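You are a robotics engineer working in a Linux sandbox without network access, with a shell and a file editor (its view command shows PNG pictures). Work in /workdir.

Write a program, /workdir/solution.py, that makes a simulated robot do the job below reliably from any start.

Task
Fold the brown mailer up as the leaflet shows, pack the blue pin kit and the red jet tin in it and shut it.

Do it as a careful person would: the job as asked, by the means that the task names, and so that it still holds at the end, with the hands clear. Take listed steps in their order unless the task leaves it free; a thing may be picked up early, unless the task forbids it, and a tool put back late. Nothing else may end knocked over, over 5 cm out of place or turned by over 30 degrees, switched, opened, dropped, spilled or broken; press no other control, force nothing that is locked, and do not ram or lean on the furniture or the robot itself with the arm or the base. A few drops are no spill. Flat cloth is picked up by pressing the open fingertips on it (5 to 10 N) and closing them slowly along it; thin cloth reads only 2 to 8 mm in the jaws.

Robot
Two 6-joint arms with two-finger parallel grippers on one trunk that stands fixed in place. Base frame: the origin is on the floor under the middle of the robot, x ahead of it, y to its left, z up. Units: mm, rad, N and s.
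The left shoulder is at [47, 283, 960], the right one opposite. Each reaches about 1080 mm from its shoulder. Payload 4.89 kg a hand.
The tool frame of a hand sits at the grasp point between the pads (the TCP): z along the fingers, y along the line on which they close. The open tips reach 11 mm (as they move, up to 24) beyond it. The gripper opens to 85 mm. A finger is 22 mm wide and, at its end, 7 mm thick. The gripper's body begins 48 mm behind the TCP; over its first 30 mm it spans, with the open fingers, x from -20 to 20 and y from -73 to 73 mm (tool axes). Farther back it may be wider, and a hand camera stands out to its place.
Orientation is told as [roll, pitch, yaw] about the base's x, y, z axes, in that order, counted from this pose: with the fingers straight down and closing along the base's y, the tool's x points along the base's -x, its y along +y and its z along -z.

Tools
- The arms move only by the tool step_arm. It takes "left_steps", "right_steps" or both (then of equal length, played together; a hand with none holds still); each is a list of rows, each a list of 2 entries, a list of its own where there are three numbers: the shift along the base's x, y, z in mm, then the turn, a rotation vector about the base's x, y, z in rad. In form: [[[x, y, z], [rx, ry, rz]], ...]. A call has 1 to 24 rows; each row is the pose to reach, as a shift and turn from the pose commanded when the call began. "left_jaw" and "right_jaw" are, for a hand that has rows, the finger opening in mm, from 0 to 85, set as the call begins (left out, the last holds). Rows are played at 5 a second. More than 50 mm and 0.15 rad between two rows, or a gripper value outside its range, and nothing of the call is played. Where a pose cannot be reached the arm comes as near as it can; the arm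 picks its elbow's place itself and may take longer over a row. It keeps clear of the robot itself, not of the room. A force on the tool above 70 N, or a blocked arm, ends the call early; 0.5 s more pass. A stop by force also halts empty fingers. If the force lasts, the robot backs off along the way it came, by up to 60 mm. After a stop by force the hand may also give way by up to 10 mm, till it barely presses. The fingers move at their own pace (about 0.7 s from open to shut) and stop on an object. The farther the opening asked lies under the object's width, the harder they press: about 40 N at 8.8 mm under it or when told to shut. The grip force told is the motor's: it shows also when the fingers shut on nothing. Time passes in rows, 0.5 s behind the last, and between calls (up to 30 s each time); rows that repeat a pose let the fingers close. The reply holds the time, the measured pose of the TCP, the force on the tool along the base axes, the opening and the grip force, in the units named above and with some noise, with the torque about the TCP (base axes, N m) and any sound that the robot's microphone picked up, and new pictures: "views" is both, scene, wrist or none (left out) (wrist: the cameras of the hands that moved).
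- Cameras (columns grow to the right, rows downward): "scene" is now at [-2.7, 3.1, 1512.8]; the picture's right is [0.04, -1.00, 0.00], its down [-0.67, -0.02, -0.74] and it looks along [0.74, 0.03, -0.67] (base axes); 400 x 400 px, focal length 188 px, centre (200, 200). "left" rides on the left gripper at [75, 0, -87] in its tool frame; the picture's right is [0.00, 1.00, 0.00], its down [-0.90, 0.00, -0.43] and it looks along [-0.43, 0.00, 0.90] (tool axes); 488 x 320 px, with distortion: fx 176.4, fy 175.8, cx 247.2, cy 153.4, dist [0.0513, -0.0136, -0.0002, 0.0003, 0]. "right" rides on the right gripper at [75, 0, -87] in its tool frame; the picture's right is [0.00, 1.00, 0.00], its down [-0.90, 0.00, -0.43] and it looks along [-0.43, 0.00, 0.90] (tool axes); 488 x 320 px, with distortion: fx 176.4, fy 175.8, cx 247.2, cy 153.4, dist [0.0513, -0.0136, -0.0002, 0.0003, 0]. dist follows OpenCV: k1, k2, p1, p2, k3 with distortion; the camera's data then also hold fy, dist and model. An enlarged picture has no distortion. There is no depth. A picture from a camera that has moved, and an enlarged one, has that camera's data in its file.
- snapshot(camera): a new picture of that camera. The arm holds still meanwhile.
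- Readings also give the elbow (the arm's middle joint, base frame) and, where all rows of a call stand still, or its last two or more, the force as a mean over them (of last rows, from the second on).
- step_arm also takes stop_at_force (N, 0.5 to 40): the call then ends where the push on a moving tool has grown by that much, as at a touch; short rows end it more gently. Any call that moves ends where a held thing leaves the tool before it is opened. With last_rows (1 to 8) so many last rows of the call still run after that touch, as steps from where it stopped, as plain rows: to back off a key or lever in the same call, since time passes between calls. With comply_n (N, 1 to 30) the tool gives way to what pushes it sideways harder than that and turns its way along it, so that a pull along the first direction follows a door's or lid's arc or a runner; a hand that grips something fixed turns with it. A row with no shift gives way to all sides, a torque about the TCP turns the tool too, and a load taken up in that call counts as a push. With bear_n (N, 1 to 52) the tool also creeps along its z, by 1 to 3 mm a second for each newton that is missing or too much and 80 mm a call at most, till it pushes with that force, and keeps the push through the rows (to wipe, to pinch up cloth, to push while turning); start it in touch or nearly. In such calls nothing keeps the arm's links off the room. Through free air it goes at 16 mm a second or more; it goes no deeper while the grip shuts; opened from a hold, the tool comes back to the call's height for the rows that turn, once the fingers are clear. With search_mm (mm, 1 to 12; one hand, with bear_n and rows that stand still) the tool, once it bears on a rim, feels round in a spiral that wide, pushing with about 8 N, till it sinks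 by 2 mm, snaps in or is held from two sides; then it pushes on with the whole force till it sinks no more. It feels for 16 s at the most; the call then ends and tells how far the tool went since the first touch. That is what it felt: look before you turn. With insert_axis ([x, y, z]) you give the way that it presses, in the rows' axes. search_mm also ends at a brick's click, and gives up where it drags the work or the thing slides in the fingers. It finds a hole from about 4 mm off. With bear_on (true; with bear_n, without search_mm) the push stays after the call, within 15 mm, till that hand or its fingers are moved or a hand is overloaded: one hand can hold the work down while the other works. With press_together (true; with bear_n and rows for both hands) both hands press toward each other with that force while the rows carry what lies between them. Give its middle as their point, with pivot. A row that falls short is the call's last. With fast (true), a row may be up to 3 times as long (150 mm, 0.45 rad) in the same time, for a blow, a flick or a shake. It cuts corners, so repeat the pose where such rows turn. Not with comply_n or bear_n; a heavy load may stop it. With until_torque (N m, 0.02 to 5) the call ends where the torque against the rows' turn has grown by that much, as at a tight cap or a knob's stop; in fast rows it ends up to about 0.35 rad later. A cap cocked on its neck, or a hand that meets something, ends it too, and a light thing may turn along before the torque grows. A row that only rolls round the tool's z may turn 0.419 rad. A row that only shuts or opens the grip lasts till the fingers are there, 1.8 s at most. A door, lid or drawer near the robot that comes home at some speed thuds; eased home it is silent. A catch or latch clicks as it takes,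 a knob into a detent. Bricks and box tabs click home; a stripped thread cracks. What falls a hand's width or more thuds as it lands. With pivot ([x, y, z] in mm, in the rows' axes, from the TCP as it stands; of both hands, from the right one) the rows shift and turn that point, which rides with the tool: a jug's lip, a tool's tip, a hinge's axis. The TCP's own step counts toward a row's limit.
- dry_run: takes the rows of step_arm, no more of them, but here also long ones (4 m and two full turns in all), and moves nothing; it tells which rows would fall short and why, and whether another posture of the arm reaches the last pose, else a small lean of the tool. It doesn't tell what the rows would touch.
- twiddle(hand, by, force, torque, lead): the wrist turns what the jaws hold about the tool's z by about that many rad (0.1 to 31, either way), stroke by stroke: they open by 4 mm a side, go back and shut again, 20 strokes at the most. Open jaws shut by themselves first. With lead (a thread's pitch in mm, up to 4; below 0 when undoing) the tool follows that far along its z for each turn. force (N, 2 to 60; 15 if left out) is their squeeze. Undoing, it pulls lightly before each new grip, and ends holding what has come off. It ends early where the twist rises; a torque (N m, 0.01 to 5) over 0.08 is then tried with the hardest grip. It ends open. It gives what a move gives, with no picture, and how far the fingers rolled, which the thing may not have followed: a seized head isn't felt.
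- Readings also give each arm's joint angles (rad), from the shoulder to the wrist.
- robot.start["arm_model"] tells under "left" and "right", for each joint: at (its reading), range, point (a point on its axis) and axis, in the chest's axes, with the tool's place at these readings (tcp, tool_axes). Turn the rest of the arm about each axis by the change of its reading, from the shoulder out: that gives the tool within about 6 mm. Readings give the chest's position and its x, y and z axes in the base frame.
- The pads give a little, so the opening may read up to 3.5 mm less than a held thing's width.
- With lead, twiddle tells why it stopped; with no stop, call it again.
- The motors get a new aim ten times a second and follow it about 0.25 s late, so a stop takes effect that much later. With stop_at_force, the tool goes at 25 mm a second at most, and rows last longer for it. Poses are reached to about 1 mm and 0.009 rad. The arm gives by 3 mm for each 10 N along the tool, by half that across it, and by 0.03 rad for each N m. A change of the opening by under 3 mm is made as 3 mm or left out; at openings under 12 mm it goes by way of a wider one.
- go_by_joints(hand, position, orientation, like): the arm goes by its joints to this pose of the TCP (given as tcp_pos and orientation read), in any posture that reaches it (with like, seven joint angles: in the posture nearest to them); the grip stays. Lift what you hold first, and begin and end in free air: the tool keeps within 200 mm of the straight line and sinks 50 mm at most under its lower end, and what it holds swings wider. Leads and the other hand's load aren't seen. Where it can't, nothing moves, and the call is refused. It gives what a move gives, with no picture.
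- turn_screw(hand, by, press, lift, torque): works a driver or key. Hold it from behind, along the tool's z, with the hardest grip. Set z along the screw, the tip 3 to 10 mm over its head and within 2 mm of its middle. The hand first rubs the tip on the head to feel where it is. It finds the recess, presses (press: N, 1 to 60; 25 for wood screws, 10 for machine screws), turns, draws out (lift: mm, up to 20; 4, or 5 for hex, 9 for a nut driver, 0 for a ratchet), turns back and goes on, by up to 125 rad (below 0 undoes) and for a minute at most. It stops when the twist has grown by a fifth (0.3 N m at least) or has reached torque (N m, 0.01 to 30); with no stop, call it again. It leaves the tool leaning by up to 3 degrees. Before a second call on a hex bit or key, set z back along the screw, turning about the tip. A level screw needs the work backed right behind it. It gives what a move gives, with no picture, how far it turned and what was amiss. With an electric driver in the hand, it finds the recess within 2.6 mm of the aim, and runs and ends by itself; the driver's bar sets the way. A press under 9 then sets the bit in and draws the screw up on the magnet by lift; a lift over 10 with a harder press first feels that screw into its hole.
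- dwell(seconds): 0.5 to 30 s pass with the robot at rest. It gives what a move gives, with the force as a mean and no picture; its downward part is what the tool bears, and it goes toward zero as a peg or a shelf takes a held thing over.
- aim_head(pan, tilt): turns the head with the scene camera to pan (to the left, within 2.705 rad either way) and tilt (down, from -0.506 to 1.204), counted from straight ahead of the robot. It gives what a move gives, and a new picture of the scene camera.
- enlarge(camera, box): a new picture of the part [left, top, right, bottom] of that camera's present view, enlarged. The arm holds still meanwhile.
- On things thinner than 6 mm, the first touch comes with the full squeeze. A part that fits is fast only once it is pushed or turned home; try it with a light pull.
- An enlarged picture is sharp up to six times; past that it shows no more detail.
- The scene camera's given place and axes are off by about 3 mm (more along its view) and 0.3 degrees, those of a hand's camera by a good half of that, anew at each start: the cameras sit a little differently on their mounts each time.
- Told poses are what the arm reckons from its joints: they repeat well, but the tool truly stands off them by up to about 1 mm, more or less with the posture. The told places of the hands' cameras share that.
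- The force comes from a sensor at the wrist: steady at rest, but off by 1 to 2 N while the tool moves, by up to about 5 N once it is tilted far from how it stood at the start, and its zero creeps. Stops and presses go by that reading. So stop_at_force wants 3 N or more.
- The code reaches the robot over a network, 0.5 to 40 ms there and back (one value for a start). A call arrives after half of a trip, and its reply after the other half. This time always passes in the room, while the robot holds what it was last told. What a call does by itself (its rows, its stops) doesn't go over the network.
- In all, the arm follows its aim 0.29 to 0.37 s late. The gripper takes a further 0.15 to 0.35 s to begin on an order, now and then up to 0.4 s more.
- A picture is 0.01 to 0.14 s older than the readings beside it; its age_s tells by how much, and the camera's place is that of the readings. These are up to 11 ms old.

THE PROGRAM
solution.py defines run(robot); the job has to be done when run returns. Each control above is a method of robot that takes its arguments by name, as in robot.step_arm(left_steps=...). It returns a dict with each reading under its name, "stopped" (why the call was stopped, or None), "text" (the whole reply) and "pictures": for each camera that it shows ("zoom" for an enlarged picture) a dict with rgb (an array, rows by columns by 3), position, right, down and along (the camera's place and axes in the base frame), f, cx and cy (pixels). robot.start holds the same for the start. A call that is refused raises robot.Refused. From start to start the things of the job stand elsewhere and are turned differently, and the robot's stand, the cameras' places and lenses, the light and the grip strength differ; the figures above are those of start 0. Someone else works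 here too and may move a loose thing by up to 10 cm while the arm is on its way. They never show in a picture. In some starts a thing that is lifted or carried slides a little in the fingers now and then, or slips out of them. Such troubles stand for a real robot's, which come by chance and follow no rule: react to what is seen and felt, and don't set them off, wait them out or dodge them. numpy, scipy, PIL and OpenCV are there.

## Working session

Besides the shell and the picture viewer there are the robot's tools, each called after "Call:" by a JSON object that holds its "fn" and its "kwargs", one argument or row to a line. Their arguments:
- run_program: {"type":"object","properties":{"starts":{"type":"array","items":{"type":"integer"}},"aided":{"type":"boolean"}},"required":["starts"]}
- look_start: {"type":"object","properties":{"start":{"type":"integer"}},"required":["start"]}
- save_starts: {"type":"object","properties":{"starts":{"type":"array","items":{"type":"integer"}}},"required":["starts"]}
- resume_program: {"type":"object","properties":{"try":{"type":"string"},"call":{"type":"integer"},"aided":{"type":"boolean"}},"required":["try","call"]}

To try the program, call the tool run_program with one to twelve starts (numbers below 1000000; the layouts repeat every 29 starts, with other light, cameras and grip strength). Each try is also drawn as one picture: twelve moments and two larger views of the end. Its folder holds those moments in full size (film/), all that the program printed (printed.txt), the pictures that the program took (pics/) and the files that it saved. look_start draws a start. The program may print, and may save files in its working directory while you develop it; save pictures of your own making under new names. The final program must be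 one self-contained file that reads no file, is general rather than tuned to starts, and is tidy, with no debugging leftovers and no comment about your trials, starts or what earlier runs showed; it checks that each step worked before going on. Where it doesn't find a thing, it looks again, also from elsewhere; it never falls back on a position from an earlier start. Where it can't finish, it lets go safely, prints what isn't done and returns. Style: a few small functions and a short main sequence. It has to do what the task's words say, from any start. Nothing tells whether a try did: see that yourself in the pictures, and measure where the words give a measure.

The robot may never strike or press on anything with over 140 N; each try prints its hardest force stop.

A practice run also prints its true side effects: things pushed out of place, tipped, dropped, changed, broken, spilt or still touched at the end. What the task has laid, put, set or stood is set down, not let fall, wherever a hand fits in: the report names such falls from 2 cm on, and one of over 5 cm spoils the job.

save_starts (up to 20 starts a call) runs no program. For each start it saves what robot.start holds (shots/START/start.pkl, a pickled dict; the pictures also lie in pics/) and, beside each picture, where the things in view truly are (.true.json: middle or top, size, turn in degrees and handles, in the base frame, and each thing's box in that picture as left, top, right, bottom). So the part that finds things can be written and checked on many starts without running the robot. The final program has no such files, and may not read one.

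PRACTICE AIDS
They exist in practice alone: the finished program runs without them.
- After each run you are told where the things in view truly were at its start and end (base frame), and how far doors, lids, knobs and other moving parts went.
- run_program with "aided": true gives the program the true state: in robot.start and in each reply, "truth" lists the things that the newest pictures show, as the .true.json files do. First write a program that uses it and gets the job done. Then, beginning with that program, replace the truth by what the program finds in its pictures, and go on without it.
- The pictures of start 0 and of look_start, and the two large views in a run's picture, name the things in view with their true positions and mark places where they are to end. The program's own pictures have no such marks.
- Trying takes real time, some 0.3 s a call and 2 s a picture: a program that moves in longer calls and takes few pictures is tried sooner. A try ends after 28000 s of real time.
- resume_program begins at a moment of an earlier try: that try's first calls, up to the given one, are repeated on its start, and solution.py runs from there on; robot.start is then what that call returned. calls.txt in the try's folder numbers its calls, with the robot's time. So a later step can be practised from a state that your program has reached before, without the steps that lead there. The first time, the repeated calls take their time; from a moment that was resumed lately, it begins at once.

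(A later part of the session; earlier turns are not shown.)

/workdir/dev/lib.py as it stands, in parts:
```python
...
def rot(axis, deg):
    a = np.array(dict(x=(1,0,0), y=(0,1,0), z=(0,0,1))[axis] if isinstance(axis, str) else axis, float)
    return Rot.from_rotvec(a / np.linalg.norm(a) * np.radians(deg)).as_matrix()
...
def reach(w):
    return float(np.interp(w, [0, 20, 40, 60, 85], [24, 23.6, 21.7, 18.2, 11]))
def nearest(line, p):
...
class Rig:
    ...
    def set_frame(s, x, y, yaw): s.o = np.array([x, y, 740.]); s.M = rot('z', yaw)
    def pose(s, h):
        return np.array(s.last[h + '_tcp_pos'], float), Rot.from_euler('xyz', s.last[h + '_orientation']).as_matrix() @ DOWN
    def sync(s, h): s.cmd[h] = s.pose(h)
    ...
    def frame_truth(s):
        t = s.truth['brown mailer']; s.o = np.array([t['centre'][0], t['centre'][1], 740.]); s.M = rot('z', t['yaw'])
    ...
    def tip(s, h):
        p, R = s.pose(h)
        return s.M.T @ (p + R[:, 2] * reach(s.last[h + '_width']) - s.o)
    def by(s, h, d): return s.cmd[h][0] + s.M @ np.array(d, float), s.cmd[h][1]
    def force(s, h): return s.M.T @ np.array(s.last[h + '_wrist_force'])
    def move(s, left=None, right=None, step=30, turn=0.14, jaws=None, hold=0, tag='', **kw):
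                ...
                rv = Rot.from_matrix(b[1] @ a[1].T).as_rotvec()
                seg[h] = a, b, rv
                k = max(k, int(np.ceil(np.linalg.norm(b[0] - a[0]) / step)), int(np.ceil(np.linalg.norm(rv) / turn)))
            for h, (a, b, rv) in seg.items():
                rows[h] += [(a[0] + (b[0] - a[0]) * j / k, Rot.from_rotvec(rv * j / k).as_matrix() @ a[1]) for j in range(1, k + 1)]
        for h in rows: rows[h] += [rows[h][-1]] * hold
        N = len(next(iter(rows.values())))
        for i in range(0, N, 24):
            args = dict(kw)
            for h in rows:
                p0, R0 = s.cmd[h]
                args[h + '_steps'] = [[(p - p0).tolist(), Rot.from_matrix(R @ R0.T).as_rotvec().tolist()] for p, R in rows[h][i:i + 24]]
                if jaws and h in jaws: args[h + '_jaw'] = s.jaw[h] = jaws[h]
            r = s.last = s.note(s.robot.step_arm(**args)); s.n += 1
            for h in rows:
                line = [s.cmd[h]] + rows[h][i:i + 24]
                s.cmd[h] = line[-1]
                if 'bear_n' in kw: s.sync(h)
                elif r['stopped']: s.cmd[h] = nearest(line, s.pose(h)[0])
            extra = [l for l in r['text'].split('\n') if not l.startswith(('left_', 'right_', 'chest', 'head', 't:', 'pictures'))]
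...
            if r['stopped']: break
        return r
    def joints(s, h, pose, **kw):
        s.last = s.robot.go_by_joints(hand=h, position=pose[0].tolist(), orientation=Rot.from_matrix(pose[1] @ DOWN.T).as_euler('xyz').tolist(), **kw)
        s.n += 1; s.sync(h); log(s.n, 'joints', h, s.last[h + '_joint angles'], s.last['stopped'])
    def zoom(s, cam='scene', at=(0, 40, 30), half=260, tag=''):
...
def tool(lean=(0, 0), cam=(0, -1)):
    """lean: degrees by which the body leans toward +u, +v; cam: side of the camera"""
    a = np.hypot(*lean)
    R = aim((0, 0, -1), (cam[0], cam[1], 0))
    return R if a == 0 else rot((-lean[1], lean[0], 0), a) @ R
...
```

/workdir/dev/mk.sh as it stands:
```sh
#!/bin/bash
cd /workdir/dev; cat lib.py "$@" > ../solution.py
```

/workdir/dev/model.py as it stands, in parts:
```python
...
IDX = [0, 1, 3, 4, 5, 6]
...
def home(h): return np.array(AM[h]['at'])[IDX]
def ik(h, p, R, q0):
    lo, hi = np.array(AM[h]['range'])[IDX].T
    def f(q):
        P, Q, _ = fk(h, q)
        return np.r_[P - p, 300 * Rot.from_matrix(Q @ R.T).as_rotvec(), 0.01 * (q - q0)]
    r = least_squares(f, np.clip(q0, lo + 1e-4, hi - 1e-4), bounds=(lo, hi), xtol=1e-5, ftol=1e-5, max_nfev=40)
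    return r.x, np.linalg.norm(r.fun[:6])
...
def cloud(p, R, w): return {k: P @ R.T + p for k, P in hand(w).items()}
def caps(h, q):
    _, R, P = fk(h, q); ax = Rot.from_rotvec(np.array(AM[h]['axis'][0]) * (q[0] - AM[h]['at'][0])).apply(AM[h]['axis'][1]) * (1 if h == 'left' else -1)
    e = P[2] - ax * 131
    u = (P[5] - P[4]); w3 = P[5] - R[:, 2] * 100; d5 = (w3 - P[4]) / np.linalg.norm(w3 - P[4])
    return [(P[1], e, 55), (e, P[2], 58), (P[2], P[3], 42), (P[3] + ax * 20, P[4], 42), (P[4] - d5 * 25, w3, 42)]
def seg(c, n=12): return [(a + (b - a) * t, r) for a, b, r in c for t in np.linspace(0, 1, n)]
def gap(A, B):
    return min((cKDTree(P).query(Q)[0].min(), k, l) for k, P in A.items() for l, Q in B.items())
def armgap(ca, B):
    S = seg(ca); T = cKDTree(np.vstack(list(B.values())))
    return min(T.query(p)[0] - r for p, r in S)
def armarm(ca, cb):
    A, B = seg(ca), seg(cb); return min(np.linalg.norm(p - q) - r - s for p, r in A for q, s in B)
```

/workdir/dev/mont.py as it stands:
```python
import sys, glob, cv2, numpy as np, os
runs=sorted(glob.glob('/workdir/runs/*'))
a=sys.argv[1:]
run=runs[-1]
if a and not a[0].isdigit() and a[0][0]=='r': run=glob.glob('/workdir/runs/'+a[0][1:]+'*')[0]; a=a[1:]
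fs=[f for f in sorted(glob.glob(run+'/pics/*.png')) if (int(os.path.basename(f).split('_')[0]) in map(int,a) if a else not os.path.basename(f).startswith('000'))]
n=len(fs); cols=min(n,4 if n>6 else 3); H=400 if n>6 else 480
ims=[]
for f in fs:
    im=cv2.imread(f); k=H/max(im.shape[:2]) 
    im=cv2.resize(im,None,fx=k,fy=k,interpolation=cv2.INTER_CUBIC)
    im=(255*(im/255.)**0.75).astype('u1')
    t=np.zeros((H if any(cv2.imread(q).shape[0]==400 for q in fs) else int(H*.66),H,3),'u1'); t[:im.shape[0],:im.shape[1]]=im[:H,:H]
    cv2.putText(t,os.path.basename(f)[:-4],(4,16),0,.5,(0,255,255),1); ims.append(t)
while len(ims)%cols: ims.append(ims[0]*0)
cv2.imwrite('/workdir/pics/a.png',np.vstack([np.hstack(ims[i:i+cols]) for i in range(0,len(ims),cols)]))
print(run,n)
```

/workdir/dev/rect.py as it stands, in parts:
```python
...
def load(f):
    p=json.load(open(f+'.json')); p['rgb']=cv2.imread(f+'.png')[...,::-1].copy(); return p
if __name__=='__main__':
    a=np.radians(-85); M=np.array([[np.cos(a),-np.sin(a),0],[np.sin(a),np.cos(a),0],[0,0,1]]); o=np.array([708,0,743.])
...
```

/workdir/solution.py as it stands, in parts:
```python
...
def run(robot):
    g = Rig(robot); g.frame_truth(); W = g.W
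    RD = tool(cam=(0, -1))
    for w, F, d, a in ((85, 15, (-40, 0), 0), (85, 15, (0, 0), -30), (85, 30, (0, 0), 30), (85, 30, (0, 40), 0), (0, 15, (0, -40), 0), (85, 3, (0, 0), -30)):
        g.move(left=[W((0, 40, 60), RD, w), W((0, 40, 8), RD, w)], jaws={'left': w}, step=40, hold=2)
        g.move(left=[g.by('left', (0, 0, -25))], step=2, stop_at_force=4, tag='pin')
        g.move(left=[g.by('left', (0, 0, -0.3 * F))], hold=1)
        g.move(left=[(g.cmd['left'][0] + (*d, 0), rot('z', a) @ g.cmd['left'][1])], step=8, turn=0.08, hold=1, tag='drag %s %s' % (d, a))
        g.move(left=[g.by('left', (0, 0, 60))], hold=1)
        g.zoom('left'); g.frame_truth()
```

```bash
cd /workdir; python3 - <<'EOF'
s=open('dev/lib.py').read()
s=s.replace("return float(np.interp(w, [0, 20, 40, 60, 85], [24, 23.6, 21.7, 18.2, 11]))","return float(np.sqrt(57.5 ** 2 - (w / 2 - 5.6) ** 2) - 33)")
s=s.replace("""            args = dict(kw)
""","""            args = dict(kw); s.robot.__dict__.get('mock') and setattr(s.robot, 'rig', (s, tag))
""")
s=s.replace("""'chest', 'head', 't:', 'pictures'))]""","""'chest', 'head', 't:', 'pictures', 'stops so far'))]""")
s+='''
U, V, Z = np.eye(3)
HAND = {1: 'right', -1: 'left'}
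def finger_outline():
    d = np.arange(0, 90, 2.0)
    hx = np.interp(d, [0, 36, 40], [11, 11, 19.5])
    hy = np.interp(d, [0, 16, 18, 37, 51, 88], [7.3, 7.3, 7.3, 7.3, 31, 61])
    by = np.interp(d, [0, 16, 18, 37, 51, 88], [7.3, 7.3, 14, 16, 31, 61])
    P = np.vstack([np.c_[hx, np.minimum(hy, 20), -d], np.c_[0 * d + 8, by, -d]])
    return np.vstack([P * (a, b, 1) for a in (1, -1) for b in (1, -1)])
FINGER = finger_outline()
def behind(hinge, flat, up, length, angle, radius, R):
    """fingertip place at which the shut fingers hold a panel at this angle"""
    a = np.radians(angle)
    d, n = np.cos(a) * flat + np.sin(a) * up, np.cos(a) * up - np.sin(a) * flat
    P = FINGER @ R.T
    P = P[radius + P @ d < length]
    return np.asarray(hinge) + radius * d - n * ((P @ n).max() + 1.5)
def ramp(a, xs, *ys): return [float(np.interp(a, xs, y)) for y in ys]
def touch(g, h, depth=25, tag='touch'):
    return g.move(**{h: [g.by(h, (0, 0, -depth))]}, step=2, stop_at_force=4, tag=tag)
def pin(g, h, press):
    touch(g, h); g.move(**{h: [g.by(h, (0, 0, -press))]}, hold=1, tag='pinned')
'''
open('dev/lib.py','w').write(s)
EOF
cat > dev/mock.py <<'EOF'
"""kinematic stand-in for the robot: reports reach errors and clearances per call"""
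import sys, os, pickle, json, numpy as np
from model import *
DOWN = np.diag([-1., 1, -1])
class Mock:
    class Refused(Exception): pass
    def __init__(s, start=2, verbose=True):
        s.mock = True; s.start = pickle.load(open(f'/workdir/shots/{start}/start.pkl', 'rb')); s.verbose = verbose
        s.start['truth'] = [t for c in ('scene', 'left', 'right') for t in json.load(open(f'/workdir/shots/{start}/pics/000_{c}.true.json'))['things']]
        s.p = {h: (np.array(s.start[h + '_tcp_pos']), DOWN.copy()) for h in ('left', 'right')}
        s.q = {h: ik(h, *s.p[h], home(h))[0] for h in s.p}; s.w = {h: 85 for h in s.p}; s.n = 0; s.rig = None; s.edge = 548
    def reply(s, stopped=None):
        r = dict(stopped=stopped, text='', t=0, pictures=s.start['pictures'])
        for h, (p, R) in s.p.items():
            r[h + '_tcp_pos'] = p.tolist(); r[h + '_orientation'] = Rot.from_matrix(R @ DOWN).as_euler('xyz').tolist()
            r[h + '_width'] = s.w[h]; r[h + '_wrist_force'] = [0, 0, 0]; r[h + '_wrist_torque'] = [0, 0, 0]; r[h + '_grip_force'] = 0; r[h + '_joint angles'] = np.insert(s.q[h], 2, 0).tolist()
        return r
    def step_arm(s, **k):
        s.n += 1; p0 = dict(s.p); hs = [h for h in s.p if h + '_steps' in k]; n = len(k[hs[0] + '_steps']); stopped = None
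        for h in hs: s.w[h] = k.get(h + '_jaw', s.w[h])
        worst = {}
        def rec(key, v, info=''):
            if key not in worst or v < worst[key][0]: worst[key] = (v, info)
        for i in range(n):
            for h in hs:
                d, rv = k[h + '_steps'][i]; s.p[h] = (p0[h][0] + d, Rot.from_rotvec(rv).as_matrix() @ p0[h][1])
                if 'stop_at_force' in k and d[2] < -0.9 * np.linalg.norm(d):
                    z = cloud(*s.p[h], s.w[h])['pad'][:, 2].min()
                    if z < 741: s.p[h] = (s.p[h][0] + (0, 0, 741 - z), s.p[h][1]); stopped = 'force'
            if (i % 2 == 1 and 'stop_at_force' not in k) or i == n - 1 or stopped:
                for h in hs:
                    q = s.q[h]; s.q[h], e = ik(h, *s.p[h], q); rec('reach', -e, f'{h} row{i} {np.round(s.q[h], 1)}')
                    rec('sing', 100 * abs(np.sin(s.q[h][4])), h); rec('elbow', 100 * s.q[h][2], h)
                C = {h: cloud(*s.p[h], s.w[h]) for h in s.p}; A = {h: caps(h, s.q[h]) for h in s.p}
                if np.linalg.norm(s.p['left'][0] - s.p['right'][0]) < 420:
                    g = gap(C['left'], C['right']); rec('hands', g[0], f'{g[1:]} row{i}')
                    rec('arms', min(armgap(A['left'], C['right']), armgap(A['right'], C['left']), armarm(A['left'], A['right'])))
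                for h in hs:
                    for part, P in C[h].items():
                        if part != 'pad': rec('table', np.maximum(P[:, 2] - 740, s.edge - P[:, 0]).min(), f'{h} {part}')
                    rec('table', min(max(p[2] - 740, s.edge - p[0]) - r for p, r in seg(A[h])), h + ' arm')
                    if s.rig and getattr(s.rig[0], 'state', None) is not None:
                        g = s.rig[0]; Pn = {k2: P @ g.M.T + g.o for k2, P in panels(g.state).items()}
                        for nm, P in Pn.items():
                            for part, Q in C[h].items():
                                if part != 'pad' and not (g.state.get(nm) is None and nm in g.state): rec('card', cKDTree(Q).query(P)[0].min() - 1.5, f'{h} {part} {nm} row{i}')
            if stopped: break
        lim = dict(reach=-1, sing=25, elbow=35, hands=15, arms=15, table=6, card=5)
        msg = [f'{k2}={v[0]:.0f} {v[1]}' for k2, v in worst.items() if v[0] < lim[k2]]
        if msg: print(s.n, s.rig and s.rig[1], '|', '; '.join(msg))
        return s.reply(stopped)
    def go_by_joints(s, hand, position, orientation, like=None):
        s.p[hand] = (np.array(position), Rot.from_euler('xyz', orientation).as_matrix() @ DOWN)
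        s.q[hand], e = ik(hand, *s.p[hand], s.q[hand] if like is None else np.array(like)[IDX]); return s.reply()
    def __getattr__(s, n): return lambda **k: s.reply()
def panels(st):
    out = {}
    def add(name, T, o, d, ax, half, L, key=None):
        a = st.get(key or name, 0)
        if a is None or T is None: return None
        o, d, ax = (np.array(x, float) for x in (o, d, ax)); Rh = Rot.from_rotvec(np.cross(d, (0, 0, 1)) * np.radians(a)).as_matrix()
        T2 = (T[0] @ Rh, T[0] @ (o - Rh @ o) + T[1])
        r, t = np.meshgrid(np.linspace(0, L, max(2, int(L / 4))), np.linspace(-1, 1, 30)); r, t = r.ravel(), t.ravel()
        lo, hi = (np.interp(r, half[0], half[k]) for k in (1, 2))
        out[name] = (o + r[:, None] * d + (lo + (hi - lo) * (t + 1) / 2)[:, None] * ax) @ T2[0].T + T2[1]
        return T2
    I = (np.eye(3), np.array([0, 0, 1.5])); c = lambda w: ([0], [-w], [w])
    F = add('fw', I, (0, -56.5, 0), (0, -1, 0), (1, 0, 0), c(95), 62); B = add('bw', I, (0, 56.5, 0), (0, 1, 0), (1, 0, 0), c(95), 63)
    Ld = add('l', B, (0, 119.5, 0), (0, 1, 0), (1, 0, 0), c(87), 109.5); add('tf', Ld, (0, 229, 0), (0, 1, 0), (1, 0, 0), ([0, 40, 56], [-82, -82, -66], [82, 82, 66]), 56.5)
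    for s, n in ((1, 'r'), (-1, 'l')):
        ear = ([0, 27, 51], [2.5] * 3, [60, 58.5, 44])
        add(n + 'fe', F, (95 * s, -56.5, 0), (s, 0, 0), (0, -1, 0), ear, 51); add(n + 'be', B, (95 * s, 56.5, 0), (s, 0, 0), (0, 1, 0), ear, 51)
        add(n + 'lw', Ld, (87 * s, 119.5, 0), (s, 0, 0), (0, 1, 0), ([0, 20, 40, 54], [2, 9, 27, 48], [102, 96, 88, 83]), 54)
        O = add(n + 'ow', I, (98.2 * s, 0, 0), (s, 0, 0), (0, 1, 0), c(58), 63.2); T = add(n + 'wt', O, (161.4 * s, 0, 0), (s, 0, 0), (0, 1, 0), c(53), 6.6)
        add(n + 'iw', T, (168 * s, 0, 0), (s, 0, 0), (0, 1, 0), c(52), 60)
    return out
if __name__ == '__main__':
    os.chdir('/tmp'); ns = {}; exec(open('/workdir/solution.py').read(), ns); ns['run'](Mock(int(sys.argv[1]) if len(sys.argv) > 1 else 2))
EOF
cat > dev/st.py <<'EOF'
MOCK = lambda g: g.robot.__dict__.get('mock')
def state(g, **k):
    g.state = {**getattr(g, 'state', {}), **k}
def pull(g, x, y, yaw):
    W = g.W; R = tool()
    g.move(**{HAND[s]: [W((195 * s, 75, 150), R), W((195 * s, 75, 10), R)] for s in HAND}, jaws={'left': 0, 'right': 0}, step=40, hold=1)
    z = {}
    for s, h in HAND.items():
        touch(g, h); z[s] = g.tip(h)[2] + 0.4
    a = {s: [W((195 * s, 75, z[s]), R), W((195 * s, 63.5, z[s]), R)] for s in HAND}
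    g.set_frame(x, y, yaw)
    g.move(**{HAND[s]: a[s] + [W((195 * s, 63.5, z[s]), R)] for s in HAND}, step=8, hold=1, tag='pull')
    g.move(**{HAND[s]: [W((195 * s, 70, 10), R), W((195 * s, 70, 130), R)] for s in HAND})
def front_wall(g):
    W = g.W; RP = tool((-35, 10)); state(g, fw=0)
    def at(a):
        lu, lv = ramp(a, [0, 60, 130], [10, 25, 35], [-50, -40, -5]); R = tool((lu, lv))
        return W(behind((30, -56.5, 1.5), -V, Z, 62, a, ramp(a, [0, 60], [57, 46])[0], R), R)
    p, R = at(-8)
    g.move(left=[W((-5, 22, 100), RP), W((-5, 22, 16), RP)], right=[(p + g.M @ (0, -40, 160), R), (p + g.M @ (0, -40, 20), R), (p + g.M @ (0, -30, 0), R), (p, R)], step=35, tag='ready')
    pin(g, 'left', 11); state(g, fw=None)
    g.move(right=[at(a) for a in range(0, 41, 5)], tag='scoop'); g.zoom(half=200)
    g.move(right=[at(a) for a in range(50, 151, 10)], hold=1, tag='over'); g.zoom(half=200)
    g.robot.dwell(seconds=15); g.n += 1
    g.move(right=[at(a) for a in range(140, 69, -10)] + [W((60, -100, 110), tool((25, -20)))], tag='release'); state(g, fw=86)
    g.move(left=[g.by('left', (0, 0, 20)), W((-30, 10, 110), RP)], tag='unpin'); g.zoom(half=200, tag='free')
def tilted(g, s, a, p, R, w):
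    T = rot('y', -s * a); c = np.array([-98.0 * s, 0, 0])
    return g.W(c + T @ (np.array(p) - c), T @ R, w)
def take_front(g, s, park):
    """the hand of side -s takes the front wall and tips the mailer so that side s comes up"""
    W = g.W; h = HAND[-s]; R = rot('y', -20 * s) @ tool(cam=(-s, 0)); p = np.array([-35.0 * s, -56.5, 35])
    g.move(**{h: [W(p + (0, 0, 70), R)], HAND[s]: park}, jaws={h: 40}, step=35, tag='over wall')
    g.move(**{h: [W(p, R)]}, step=20, tag='down')
    g.move(**{h: [W(p, R)]}, jaws={h: 0}, hold=3, tag='grip')
    g.move(**{h: [tilted(g, s, 6, p, R, 0)]}, step=4, turn=0.03, hold=1, tag='tip')
    return p, R
def back_wall(g):
    W = g.W; RS = tool((50, 0))
    def at(a, r=186, u=70):
        an = np.radians(a); d, n = np.array([0, np.cos(an), np.sin(an)]), np.array([0, -np.sin(an), np.cos(an)])
        return W(np.array([u, 56.5, 1.5]) + r * d - n * 12, RS)
    p, R = take_front(g, 1, [W((120, 240, 110), RS)])
    g.move(right=[W((120, 243, 30), RS), W((105, 243, 8), RS), W((72, 243, 8), RS)], step=15, tag='under lid'); g.zoom(half=300)
    g.move(left=[W(p, R)], step=4, turn=0.03, tag='level')
    g.move(left=[W(p, R)], jaws={'left': 30}, hold=2)
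    RP = tool((-30, -10))
    g.move(left=[W(p + (0, 0, 60), R)], tag='off')
    g.move(left=[W((-10, 0, 95), RP), W((-10, 0, 16), RP)], jaws={'left': 0}, tag='to pin')
    pin(g, 'left', 8); state(g, bw=None)
    g.move(right=[at(a) for a in range(8, 61, 4)], tag='lid up'); g.zoom(half=300)
    g.move(right=[at(a) for a in range(64, 101, 4)], tag='lid up'); g.zoom(half=300)
    g.move(right=[at(a) for a in range(95, 44, -5)], tag='lid back'); g.zoom(half=300, tag='free')
EOF
cat > dev/e5.py <<'EOF'
def run(robot):
    g = Rig(robot); g.frame_truth()
    pull(g, 628, 0, -90); g.zoom()
    if not MOCK(g): g.frame_truth()
    front_wall(g); back_wall(g)
EOF
dev/mk.sh st.py e5.py; cd dev; time python3 mock.py
```

```text
8 pinned | table=0 left link
15 grip | card=1 left link fw row1
16 tip | card=0 left link fw row1
18 level | card=0 left link fw row1
23 pinned | table=5 left link
real	0m13.650s
user	0m13.362s
sys	0m0.145s
```

```bash
cd /workdir; ls; ls dev; cat dev/lib.py; cat dev/st.py; cat dev/e5.py; cat dev/mk.sh; cat dev/show.sh
```

```text
dev
pics
runs
shots
solution.py
start0
e1.py
e2.py
e3.py
e4.py
e5.py
geo.py
lib.py
mk.sh
mock.py
model.py
mont.py
rect.py
show.sh
st.py
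top.py
import numpy as np, cv2, pickle, re
from scipy.spatial.transform import Rotation as Rot
DOWN = np.diag([-1.0, 1.0, -1.0])
HANDS = ('left', 'right')
LOG = open('log.txt', 'w')
def log(*a):
    print(' '.join(map(str, a)).replace(', ', ','), file=LOG, flush=True)
def rot(axis, deg):
    a = np.array(dict(x=(1,0,0), y=(0,1,0), z=(0,0,1))[axis] if isinstance(axis, str) else axis, float)
    return Rot.from_rotvec(a / np.linalg.norm(a) * np.radians(deg)).as_matrix()
def r1(v): return [round(float(x), 1) for x in v]
def unit(v):
    v = np.asarray(v, float); return v / np.linalg.norm(v)
def aim(z, x):
    z = unit(z); x = np.asarray(x, float); x = unit(x - z * (x @ z))
    return np.column_stack([x, np.cross(z, x), z])
def reach(w):
    return float(np.sqrt(57.5 ** 2 - (w / 2 - 5.6) ** 2) - 33)
def nearest(line, p):
    best = None
    for (a, Ra), (b, Rb) in zip(line, line[1:]):
        t = np.clip((p - a) @ (b - a) / max((b - a) @ (b - a), 1e-9), 0, 1)
        q = a + t * (b - a)
        if best is None or np.linalg.norm(q - p) < best[0]:
            best = np.linalg.norm(q - p), q, Rot.from_rotvec(t * Rot.from_matrix(Rb @ Ra.T).as_rotvec()).as_matrix() @ Ra
    return best[1:]
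class Rig:
    def __init__(s, robot):
        s.robot = robot; s.last = robot.start; s.cmd = {}; s.n = 0
        s.jaw = {h: s.last[h + '_width'] for h in HANDS}
        s.o = np.zeros(3); s.M = np.eye(3); s.truth = {}
        for h in HANDS: s.sync(h)
        s.note(s.last)
    def set_frame(s, x, y, yaw): s.o = np.array([x, y, 740.]); s.M = rot('z', yaw)
    def pose(s, h):
        return np.array(s.last[h + '_tcp_pos'], float), Rot.from_euler('xyz', s.last[h + '_orientation']).as_matrix() @ DOWN
    def sync(s, h): s.cmd[h] = s.pose(h)
    def note(s, r):
        for t in r.get('truth') or []: s.truth[t['name'].replace('brown mailer ', '')] = t
        return r
    def frame_truth(s):
        t = s.truth['brown mailer']; s.o = np.array([t['centre'][0], t['centre'][1], 740.]); s.M = rot('z', t['yaw'])
    def W(s, p, R, w=0):
        """fingertip pose in the mailer frame -> TCP pose in the base frame"""
        R = s.M @ R
        return s.o + s.M @ np.asarray(p, float) - R[:, 2] * reach(w), R
    def tip(s, h):
        p, R = s.pose(h)
        return s.M.T @ (p + R[:, 2] * reach(s.last[h + '_width']) - s.o)
    def by(s, h, d): return s.cmd[h][0] + s.M @ np.array(d, float), s.cmd[h][1]
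    def force(s, h): return s.M.T @ np.array(s.last[h + '_wrist_force'])
    def move(s, left=None, right=None, step=30, turn=0.14, jaws=None, hold=0, tag='', **kw):
        paths = {h: [s.cmd[h]] + list(p) for h, p in zip(HANDS, (left, right)) if p}
        n = max(len(p) for p in paths.values())
        rows = {h: [] for h in paths}
        for i in range(1, n):
            seg = {}
            k = 1
            for h, p in paths.items():
                a, b = p[min(i - 1, len(p) - 1)], p[min(i, len(p) - 1)]
                rv = Rot.from_matrix(b[1] @ a[1].T).as_rotvec()
                seg[h] = a, b, rv
                k = max(k, int(np.ceil(np.linalg.norm(b[0] - a[0]) / step)), int(np.ceil(np.linalg.norm(rv) / turn)))
            for h, (a, b, rv) in seg.items():
                rows[h] += [(a[0] + (b[0] - a[0]) * j / k, Rot.from_rotvec(rv * j / k).as_matrix() @ a[1]) for j in range(1, k + 1)]
        for h in rows: rows[h] += [rows[h][-1]] * hold
        N = len(next(iter(rows.values())))
        for i in range(0, N, 24):
            args = dict(kw); s.robot.__dict__.get('mock') and setattr(s.robot, 'rig', (s, tag))
            for h in rows:
                p0, R0 = s.cmd[h]
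                args[h + '_steps'] = [[(p - p0).tolist(), Rot.from_matrix(R @ R0.T).as_rotvec().tolist()] for p, R in rows[h][i:i + 24]]
                if jaws and h in jaws: args[h + '_jaw'] = s.jaw[h] = jaws[h]
            r = s.last = s.note(s.robot.step_arm(**args)); s.n += 1
            for h in rows:
                line = [s.cmd[h]] + rows[h][i:i + 24]
                s.cmd[h] = line[-1]
                if 'bear_n' in kw: s.sync(h)
                elif r['stopped']: s.cmd[h] = nearest(line, s.pose(h)[0])
            extra = [l for l in r['text'].split('\n') if not l.startswith(('left_', 'right_', 'chest', 'head', 't:', 'pictures', 'stops so far'))]
            extra = [re.sub(r'(left|right) joints allow[^]]*\]|the force on the tool changed.*', '', l) for l in extra]
            log(s.n, tag, 't%.0f' % r['t'], *[(f"{h[0]}{r1(s.tip(h))} w{r[h+'_width']:.0f} " if h in rows else h[0]) + f"F{r1(s.force(h))}" for h in HANDS], *extra)
            if r['stopped']: break
        return r
    def joints(s, h, pose, **kw):
        s.last = s.robot.go_by_joints(hand=h, position=pose[0].tolist(), orientation=Rot.from_matrix(pose[1] @ DOWN.T).as_euler('xyz').tolist(), **kw)
        s.n += 1; s.sync(h); log(s.n, 'joints', h, s.last[h + '_joint angles'], s.last['stopped'])
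    def zoom(s, cam='scene', at=(0, 40, 30), half=260, tag=''):
        if cam == 'scene':
            p = s.robot.start['pictures'].get('scene') if 'scene' in s.robot.start['pictures'] else None
            if p is None or 'rgb' not in p:
                if not hasattr(s, 'sc'): s.sc = s.robot.snapshot(camera='scene')['pictures']['scene']; s.n += 1
                p = s.sc
            d = s.o + s.M @ np.array(at, float) - p['position']; z = d @ p['along']
            u, v, k = p['cx'] + p['f'] * (d @ p['right']) / z, p['cy'] + p['f'] * (d @ p['down']) / z, p['f'] * half / z
            r = s.robot.enlarge(camera='scene', box=[int(u - k), int(v - k), int(u + k), int(v + k)])
        elif half < 150:
            r = s.robot.enlarge(camera=cam, box=[int(247 - half), int(182 - half * .655), int(247 + half), int(182 + half * .655)])
        else:
            r = s.robot.snapshot(camera=cam)
        s.n += 1; s.note(r)
        T = {t['name'].replace('brown mailer ', ''): t for t in r.get('truth') or []}
        m = T.get('brown mailer')
        log(s.n, 'PIC', tag, ' '.join(''.join(w[0] for w in k.split()) + '=%.0f' % t['now'] for k, t in sorted(T.items()) if abs(t.get('now', 0)) > 1.5),
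            m and (r1(s.M.T @ (np.array(m['centre']) - s.o)), m['yaw'], m['tilt']))
        return r
def tool(lean=(0, 0), cam=(0, -1)):
    """lean: degrees by which the body leans toward +u, +v; cam: side of the camera"""
    a = np.hypot(*lean)
    R = aim((0, 0, -1), (cam[0], cam[1], 0))
    return R if a == 0 else rot((-lean[1], lean[0], 0), a) @ R
def low(R, w=0):
    """how far the lowest corner of the fingertips lies under their middle"""
    return 11 * abs(R[2, 0]) + (7 + w / 2) * abs(R[2, 1])

U, V, Z = np.eye(3)
HAND = {1: 'right', -1: 'left'}
def finger_outline():
    d = np.arange(0, 90, 2.0)
    hx = np.interp(d, [0, 36, 40], [11, 11, 19.5])
    hy = np.interp(d, [0, 16, 18, 37, 51, 88], [7.3, 7.3, 7.3, 7.3, 31, 61])
    by = np.interp(d, [0, 16, 18, 37, 51, 88], [7.3, 7.3, 14, 16, 31, 61])
    P = np.vstack([np.c_[hx, np.minimum(hy, 20), -d], np.c_[0 * d + 8, by, -d]])
    return np.vstack([P * (a, b, 1) for a in (1, -1) for b in (1, -1)])
FINGER = finger_outline()
def behind(hinge, flat, up, length, angle, radius, R):
    """fingertip place at which the shut fingers hold a panel at this angle"""
    a = np.radians(angle)
    d, n = np.cos(a) * flat + np.sin(a) * up, np.cos(a) * up - np.sin(a) * flat
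    P = FINGER @ R.T
    P = P[radius + P @ d < length]
    return np.asarray(hinge) + radius * d - n * ((P @ n).max() + 1.5)
def ramp(a, xs, *ys): return [float(np.interp(a, xs, y)) for y in ys]
def touch(g, h, depth=25, tag='touch'):
    return g.move(**{h: [g.by(h, (0, 0, -depth))]}, step=2, stop_at_force=4, tag=tag)
def pin(g, h, press):
    touch(g, h); g.move(**{h: [g.by(h, (0, 0, -press))]}, hold=1, tag='pinned')
MOCK = lambda g: g.robot.__dict__.get('mock')
def state(g, **k):
    g.state = {**getattr(g, 'state', {}), **k}
def pull(g, x, y, yaw):
    W = g.W; R = tool()
    g.move(**{HAND[s]: [W((195 * s, 75, 150), R), W((195 * s, 75, 10), R)] for s in HAND}, jaws={'left': 0, 'right': 0}, step=40, hold=1)
    z = {}
    for s, h in HAND.items():
        touch(g, h); z[s] = g.tip(h)[2] + 0.4
    a = {s: [W((195 * s, 75, z[s]), R), W((195 * s, 63.5, z[s]), R)] for s in HAND}
    g.set_frame(x, y, yaw)
    g.move(**{HAND[s]: a[s] + [W((195 * s, 63.5, z[s]), R)] for s in HAND}, step=8, hold=1, tag='pull')
    g.move(**{HAND[s]: [W((195 * s, 70, 10), R), W((195 * s, 70, 130), R)] for s in HAND})
def front_wall(g):
    W = g.W; RP = tool((-35, 10)); state(g, fw=0)
    def at(a):
        lu, lv = ramp(a, [0, 60, 130], [10, 25, 35], [-50, -40, -5]); R = tool((lu, lv))
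        return W(behind((30, -56.5, 1.5), -V, Z, 62, a, ramp(a, [0, 60], [57, 46])[0], R), R)
    p, R = at(-8)
    g.move(left=[W((-5, 22, 100), RP), W((-5, 22, 16), RP)], right=[(p + g.M @ (0, -40, 160), R), (p + g.M @ (0, -40, 20), R), (p + g.M @ (0, -30, 0), R), (p, R)], step=35, tag='ready')
    pin(g, 'left', 11); state(g, fw=None)
    g.move(right=[at(a) for a in range(0, 41, 5)], tag='scoop'); g.zoom(half=200)
    g.move(right=[at(a) for a in range(50, 151, 10)], hold=1, tag='over'); g.zoom(half=200)
    g.robot.dwell(seconds=15); g.n += 1
    g.move(right=[at(a) for a in range(140, 69, -10)] + [W((60, -100, 110), tool((25, -20)))], tag='release'); state(g, fw=86)
    g.move(left=[g.by('left', (0, 0, 20)), W((-30, 10, 110), RP)], tag='unpin'); g.zoom(half=200, tag='free')
def tilted(g, s, a, p, R, w):
    T = rot('y', -s * a); c = np.array([-98.0 * s, 0, 0])
    return g.W(c + T @ (np.array(p) - c), T @ R, w)
def take_front(g, s, park):
    """the hand of side -s takes the front wall and tips the mailer so that side s comes up"""
    W = g.W; h = HAND[-s]; R = rot('y', -20 * s) @ tool(cam=(-s, 0)); p = np.array([-35.0 * s, -56.5, 35])
    g.move(**{h: [W(p + (0, 0, 70), R)], HAND[s]: park}, jaws={h: 40}, step=35, tag='over wall')
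    g.move(**{h: [W(p, R)]}, step=20, tag='down')
    g.move(**{h: [W(p, R)]}, jaws={h: 0}, hold=3, tag='grip')
    g.move(**{h: [tilted(g, s, 6, p, R, 0)]}, step=4, turn=0.03, hold=1, tag='tip')
    return p, R
def back_wall(g):
    W = g.W; RS = tool((50, 0))
    def at(a, r=186, u=70):
        an = np.radians(a); d, n = np.array([0, np.cos(an), np.sin(an)]), np.array([0, -np.sin(an), np.cos(an)])
        return W(np.array([u, 56.5, 1.5]) + r * d - n * 12, RS)
    p, R = take_front(g, 1, [W((120, 240, 110), RS)])
    g.move(right=[W((120, 243, 30), RS), W((105, 243, 8), RS), W((72, 243, 8), RS)], step=15, tag='under lid'); g.zoom(half=300)
    g.move(left=[W(p, R)], step=4, turn=0.03, tag='level')
    g.move(left=[W(p, R)], jaws={'left': 30}, hold=2)
    RP = tool((-30, -10))
    g.move(left=[W(p + (0, 0, 60), R)], tag='off')
    g.move(left=[W((-10, 0, 95), RP), W((-10, 0, 16), RP)], jaws={'left': 0}, tag='to pin')
    pin(g, 'left', 8); state(g, bw=None)
    g.move(right=[at(a) for a in range(8, 61, 4)], tag='lid up'); g.zoom(half=300)
    g.move(right=[at(a) for a in range(64, 101, 4)], tag='lid up'); g.zoom(half=300)
    g.move(right=[at(a) for a in range(95, 44, -5)], tag='lid back'); g.zoom(half=300, tag='free')
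def run(robot):
    g = Rig(robot); g.frame_truth()
    pull(g, 628, 0, -90); g.zoom()
    if not MOCK(g): g.frame_truth()
    front_wall(g); back_wall(g)
#!/bin/bash
cd /workdir/dev; cat lib.py "$@" > ../solution.py
#!/bin/bash
cd /workdir; date; python3 dev/mont.py "$@"; sed -E 's/(left|right) joints allow[^]]*\]//g' $(ls -d runs/* | tail -1)/log.txt | cut -c1-260
```

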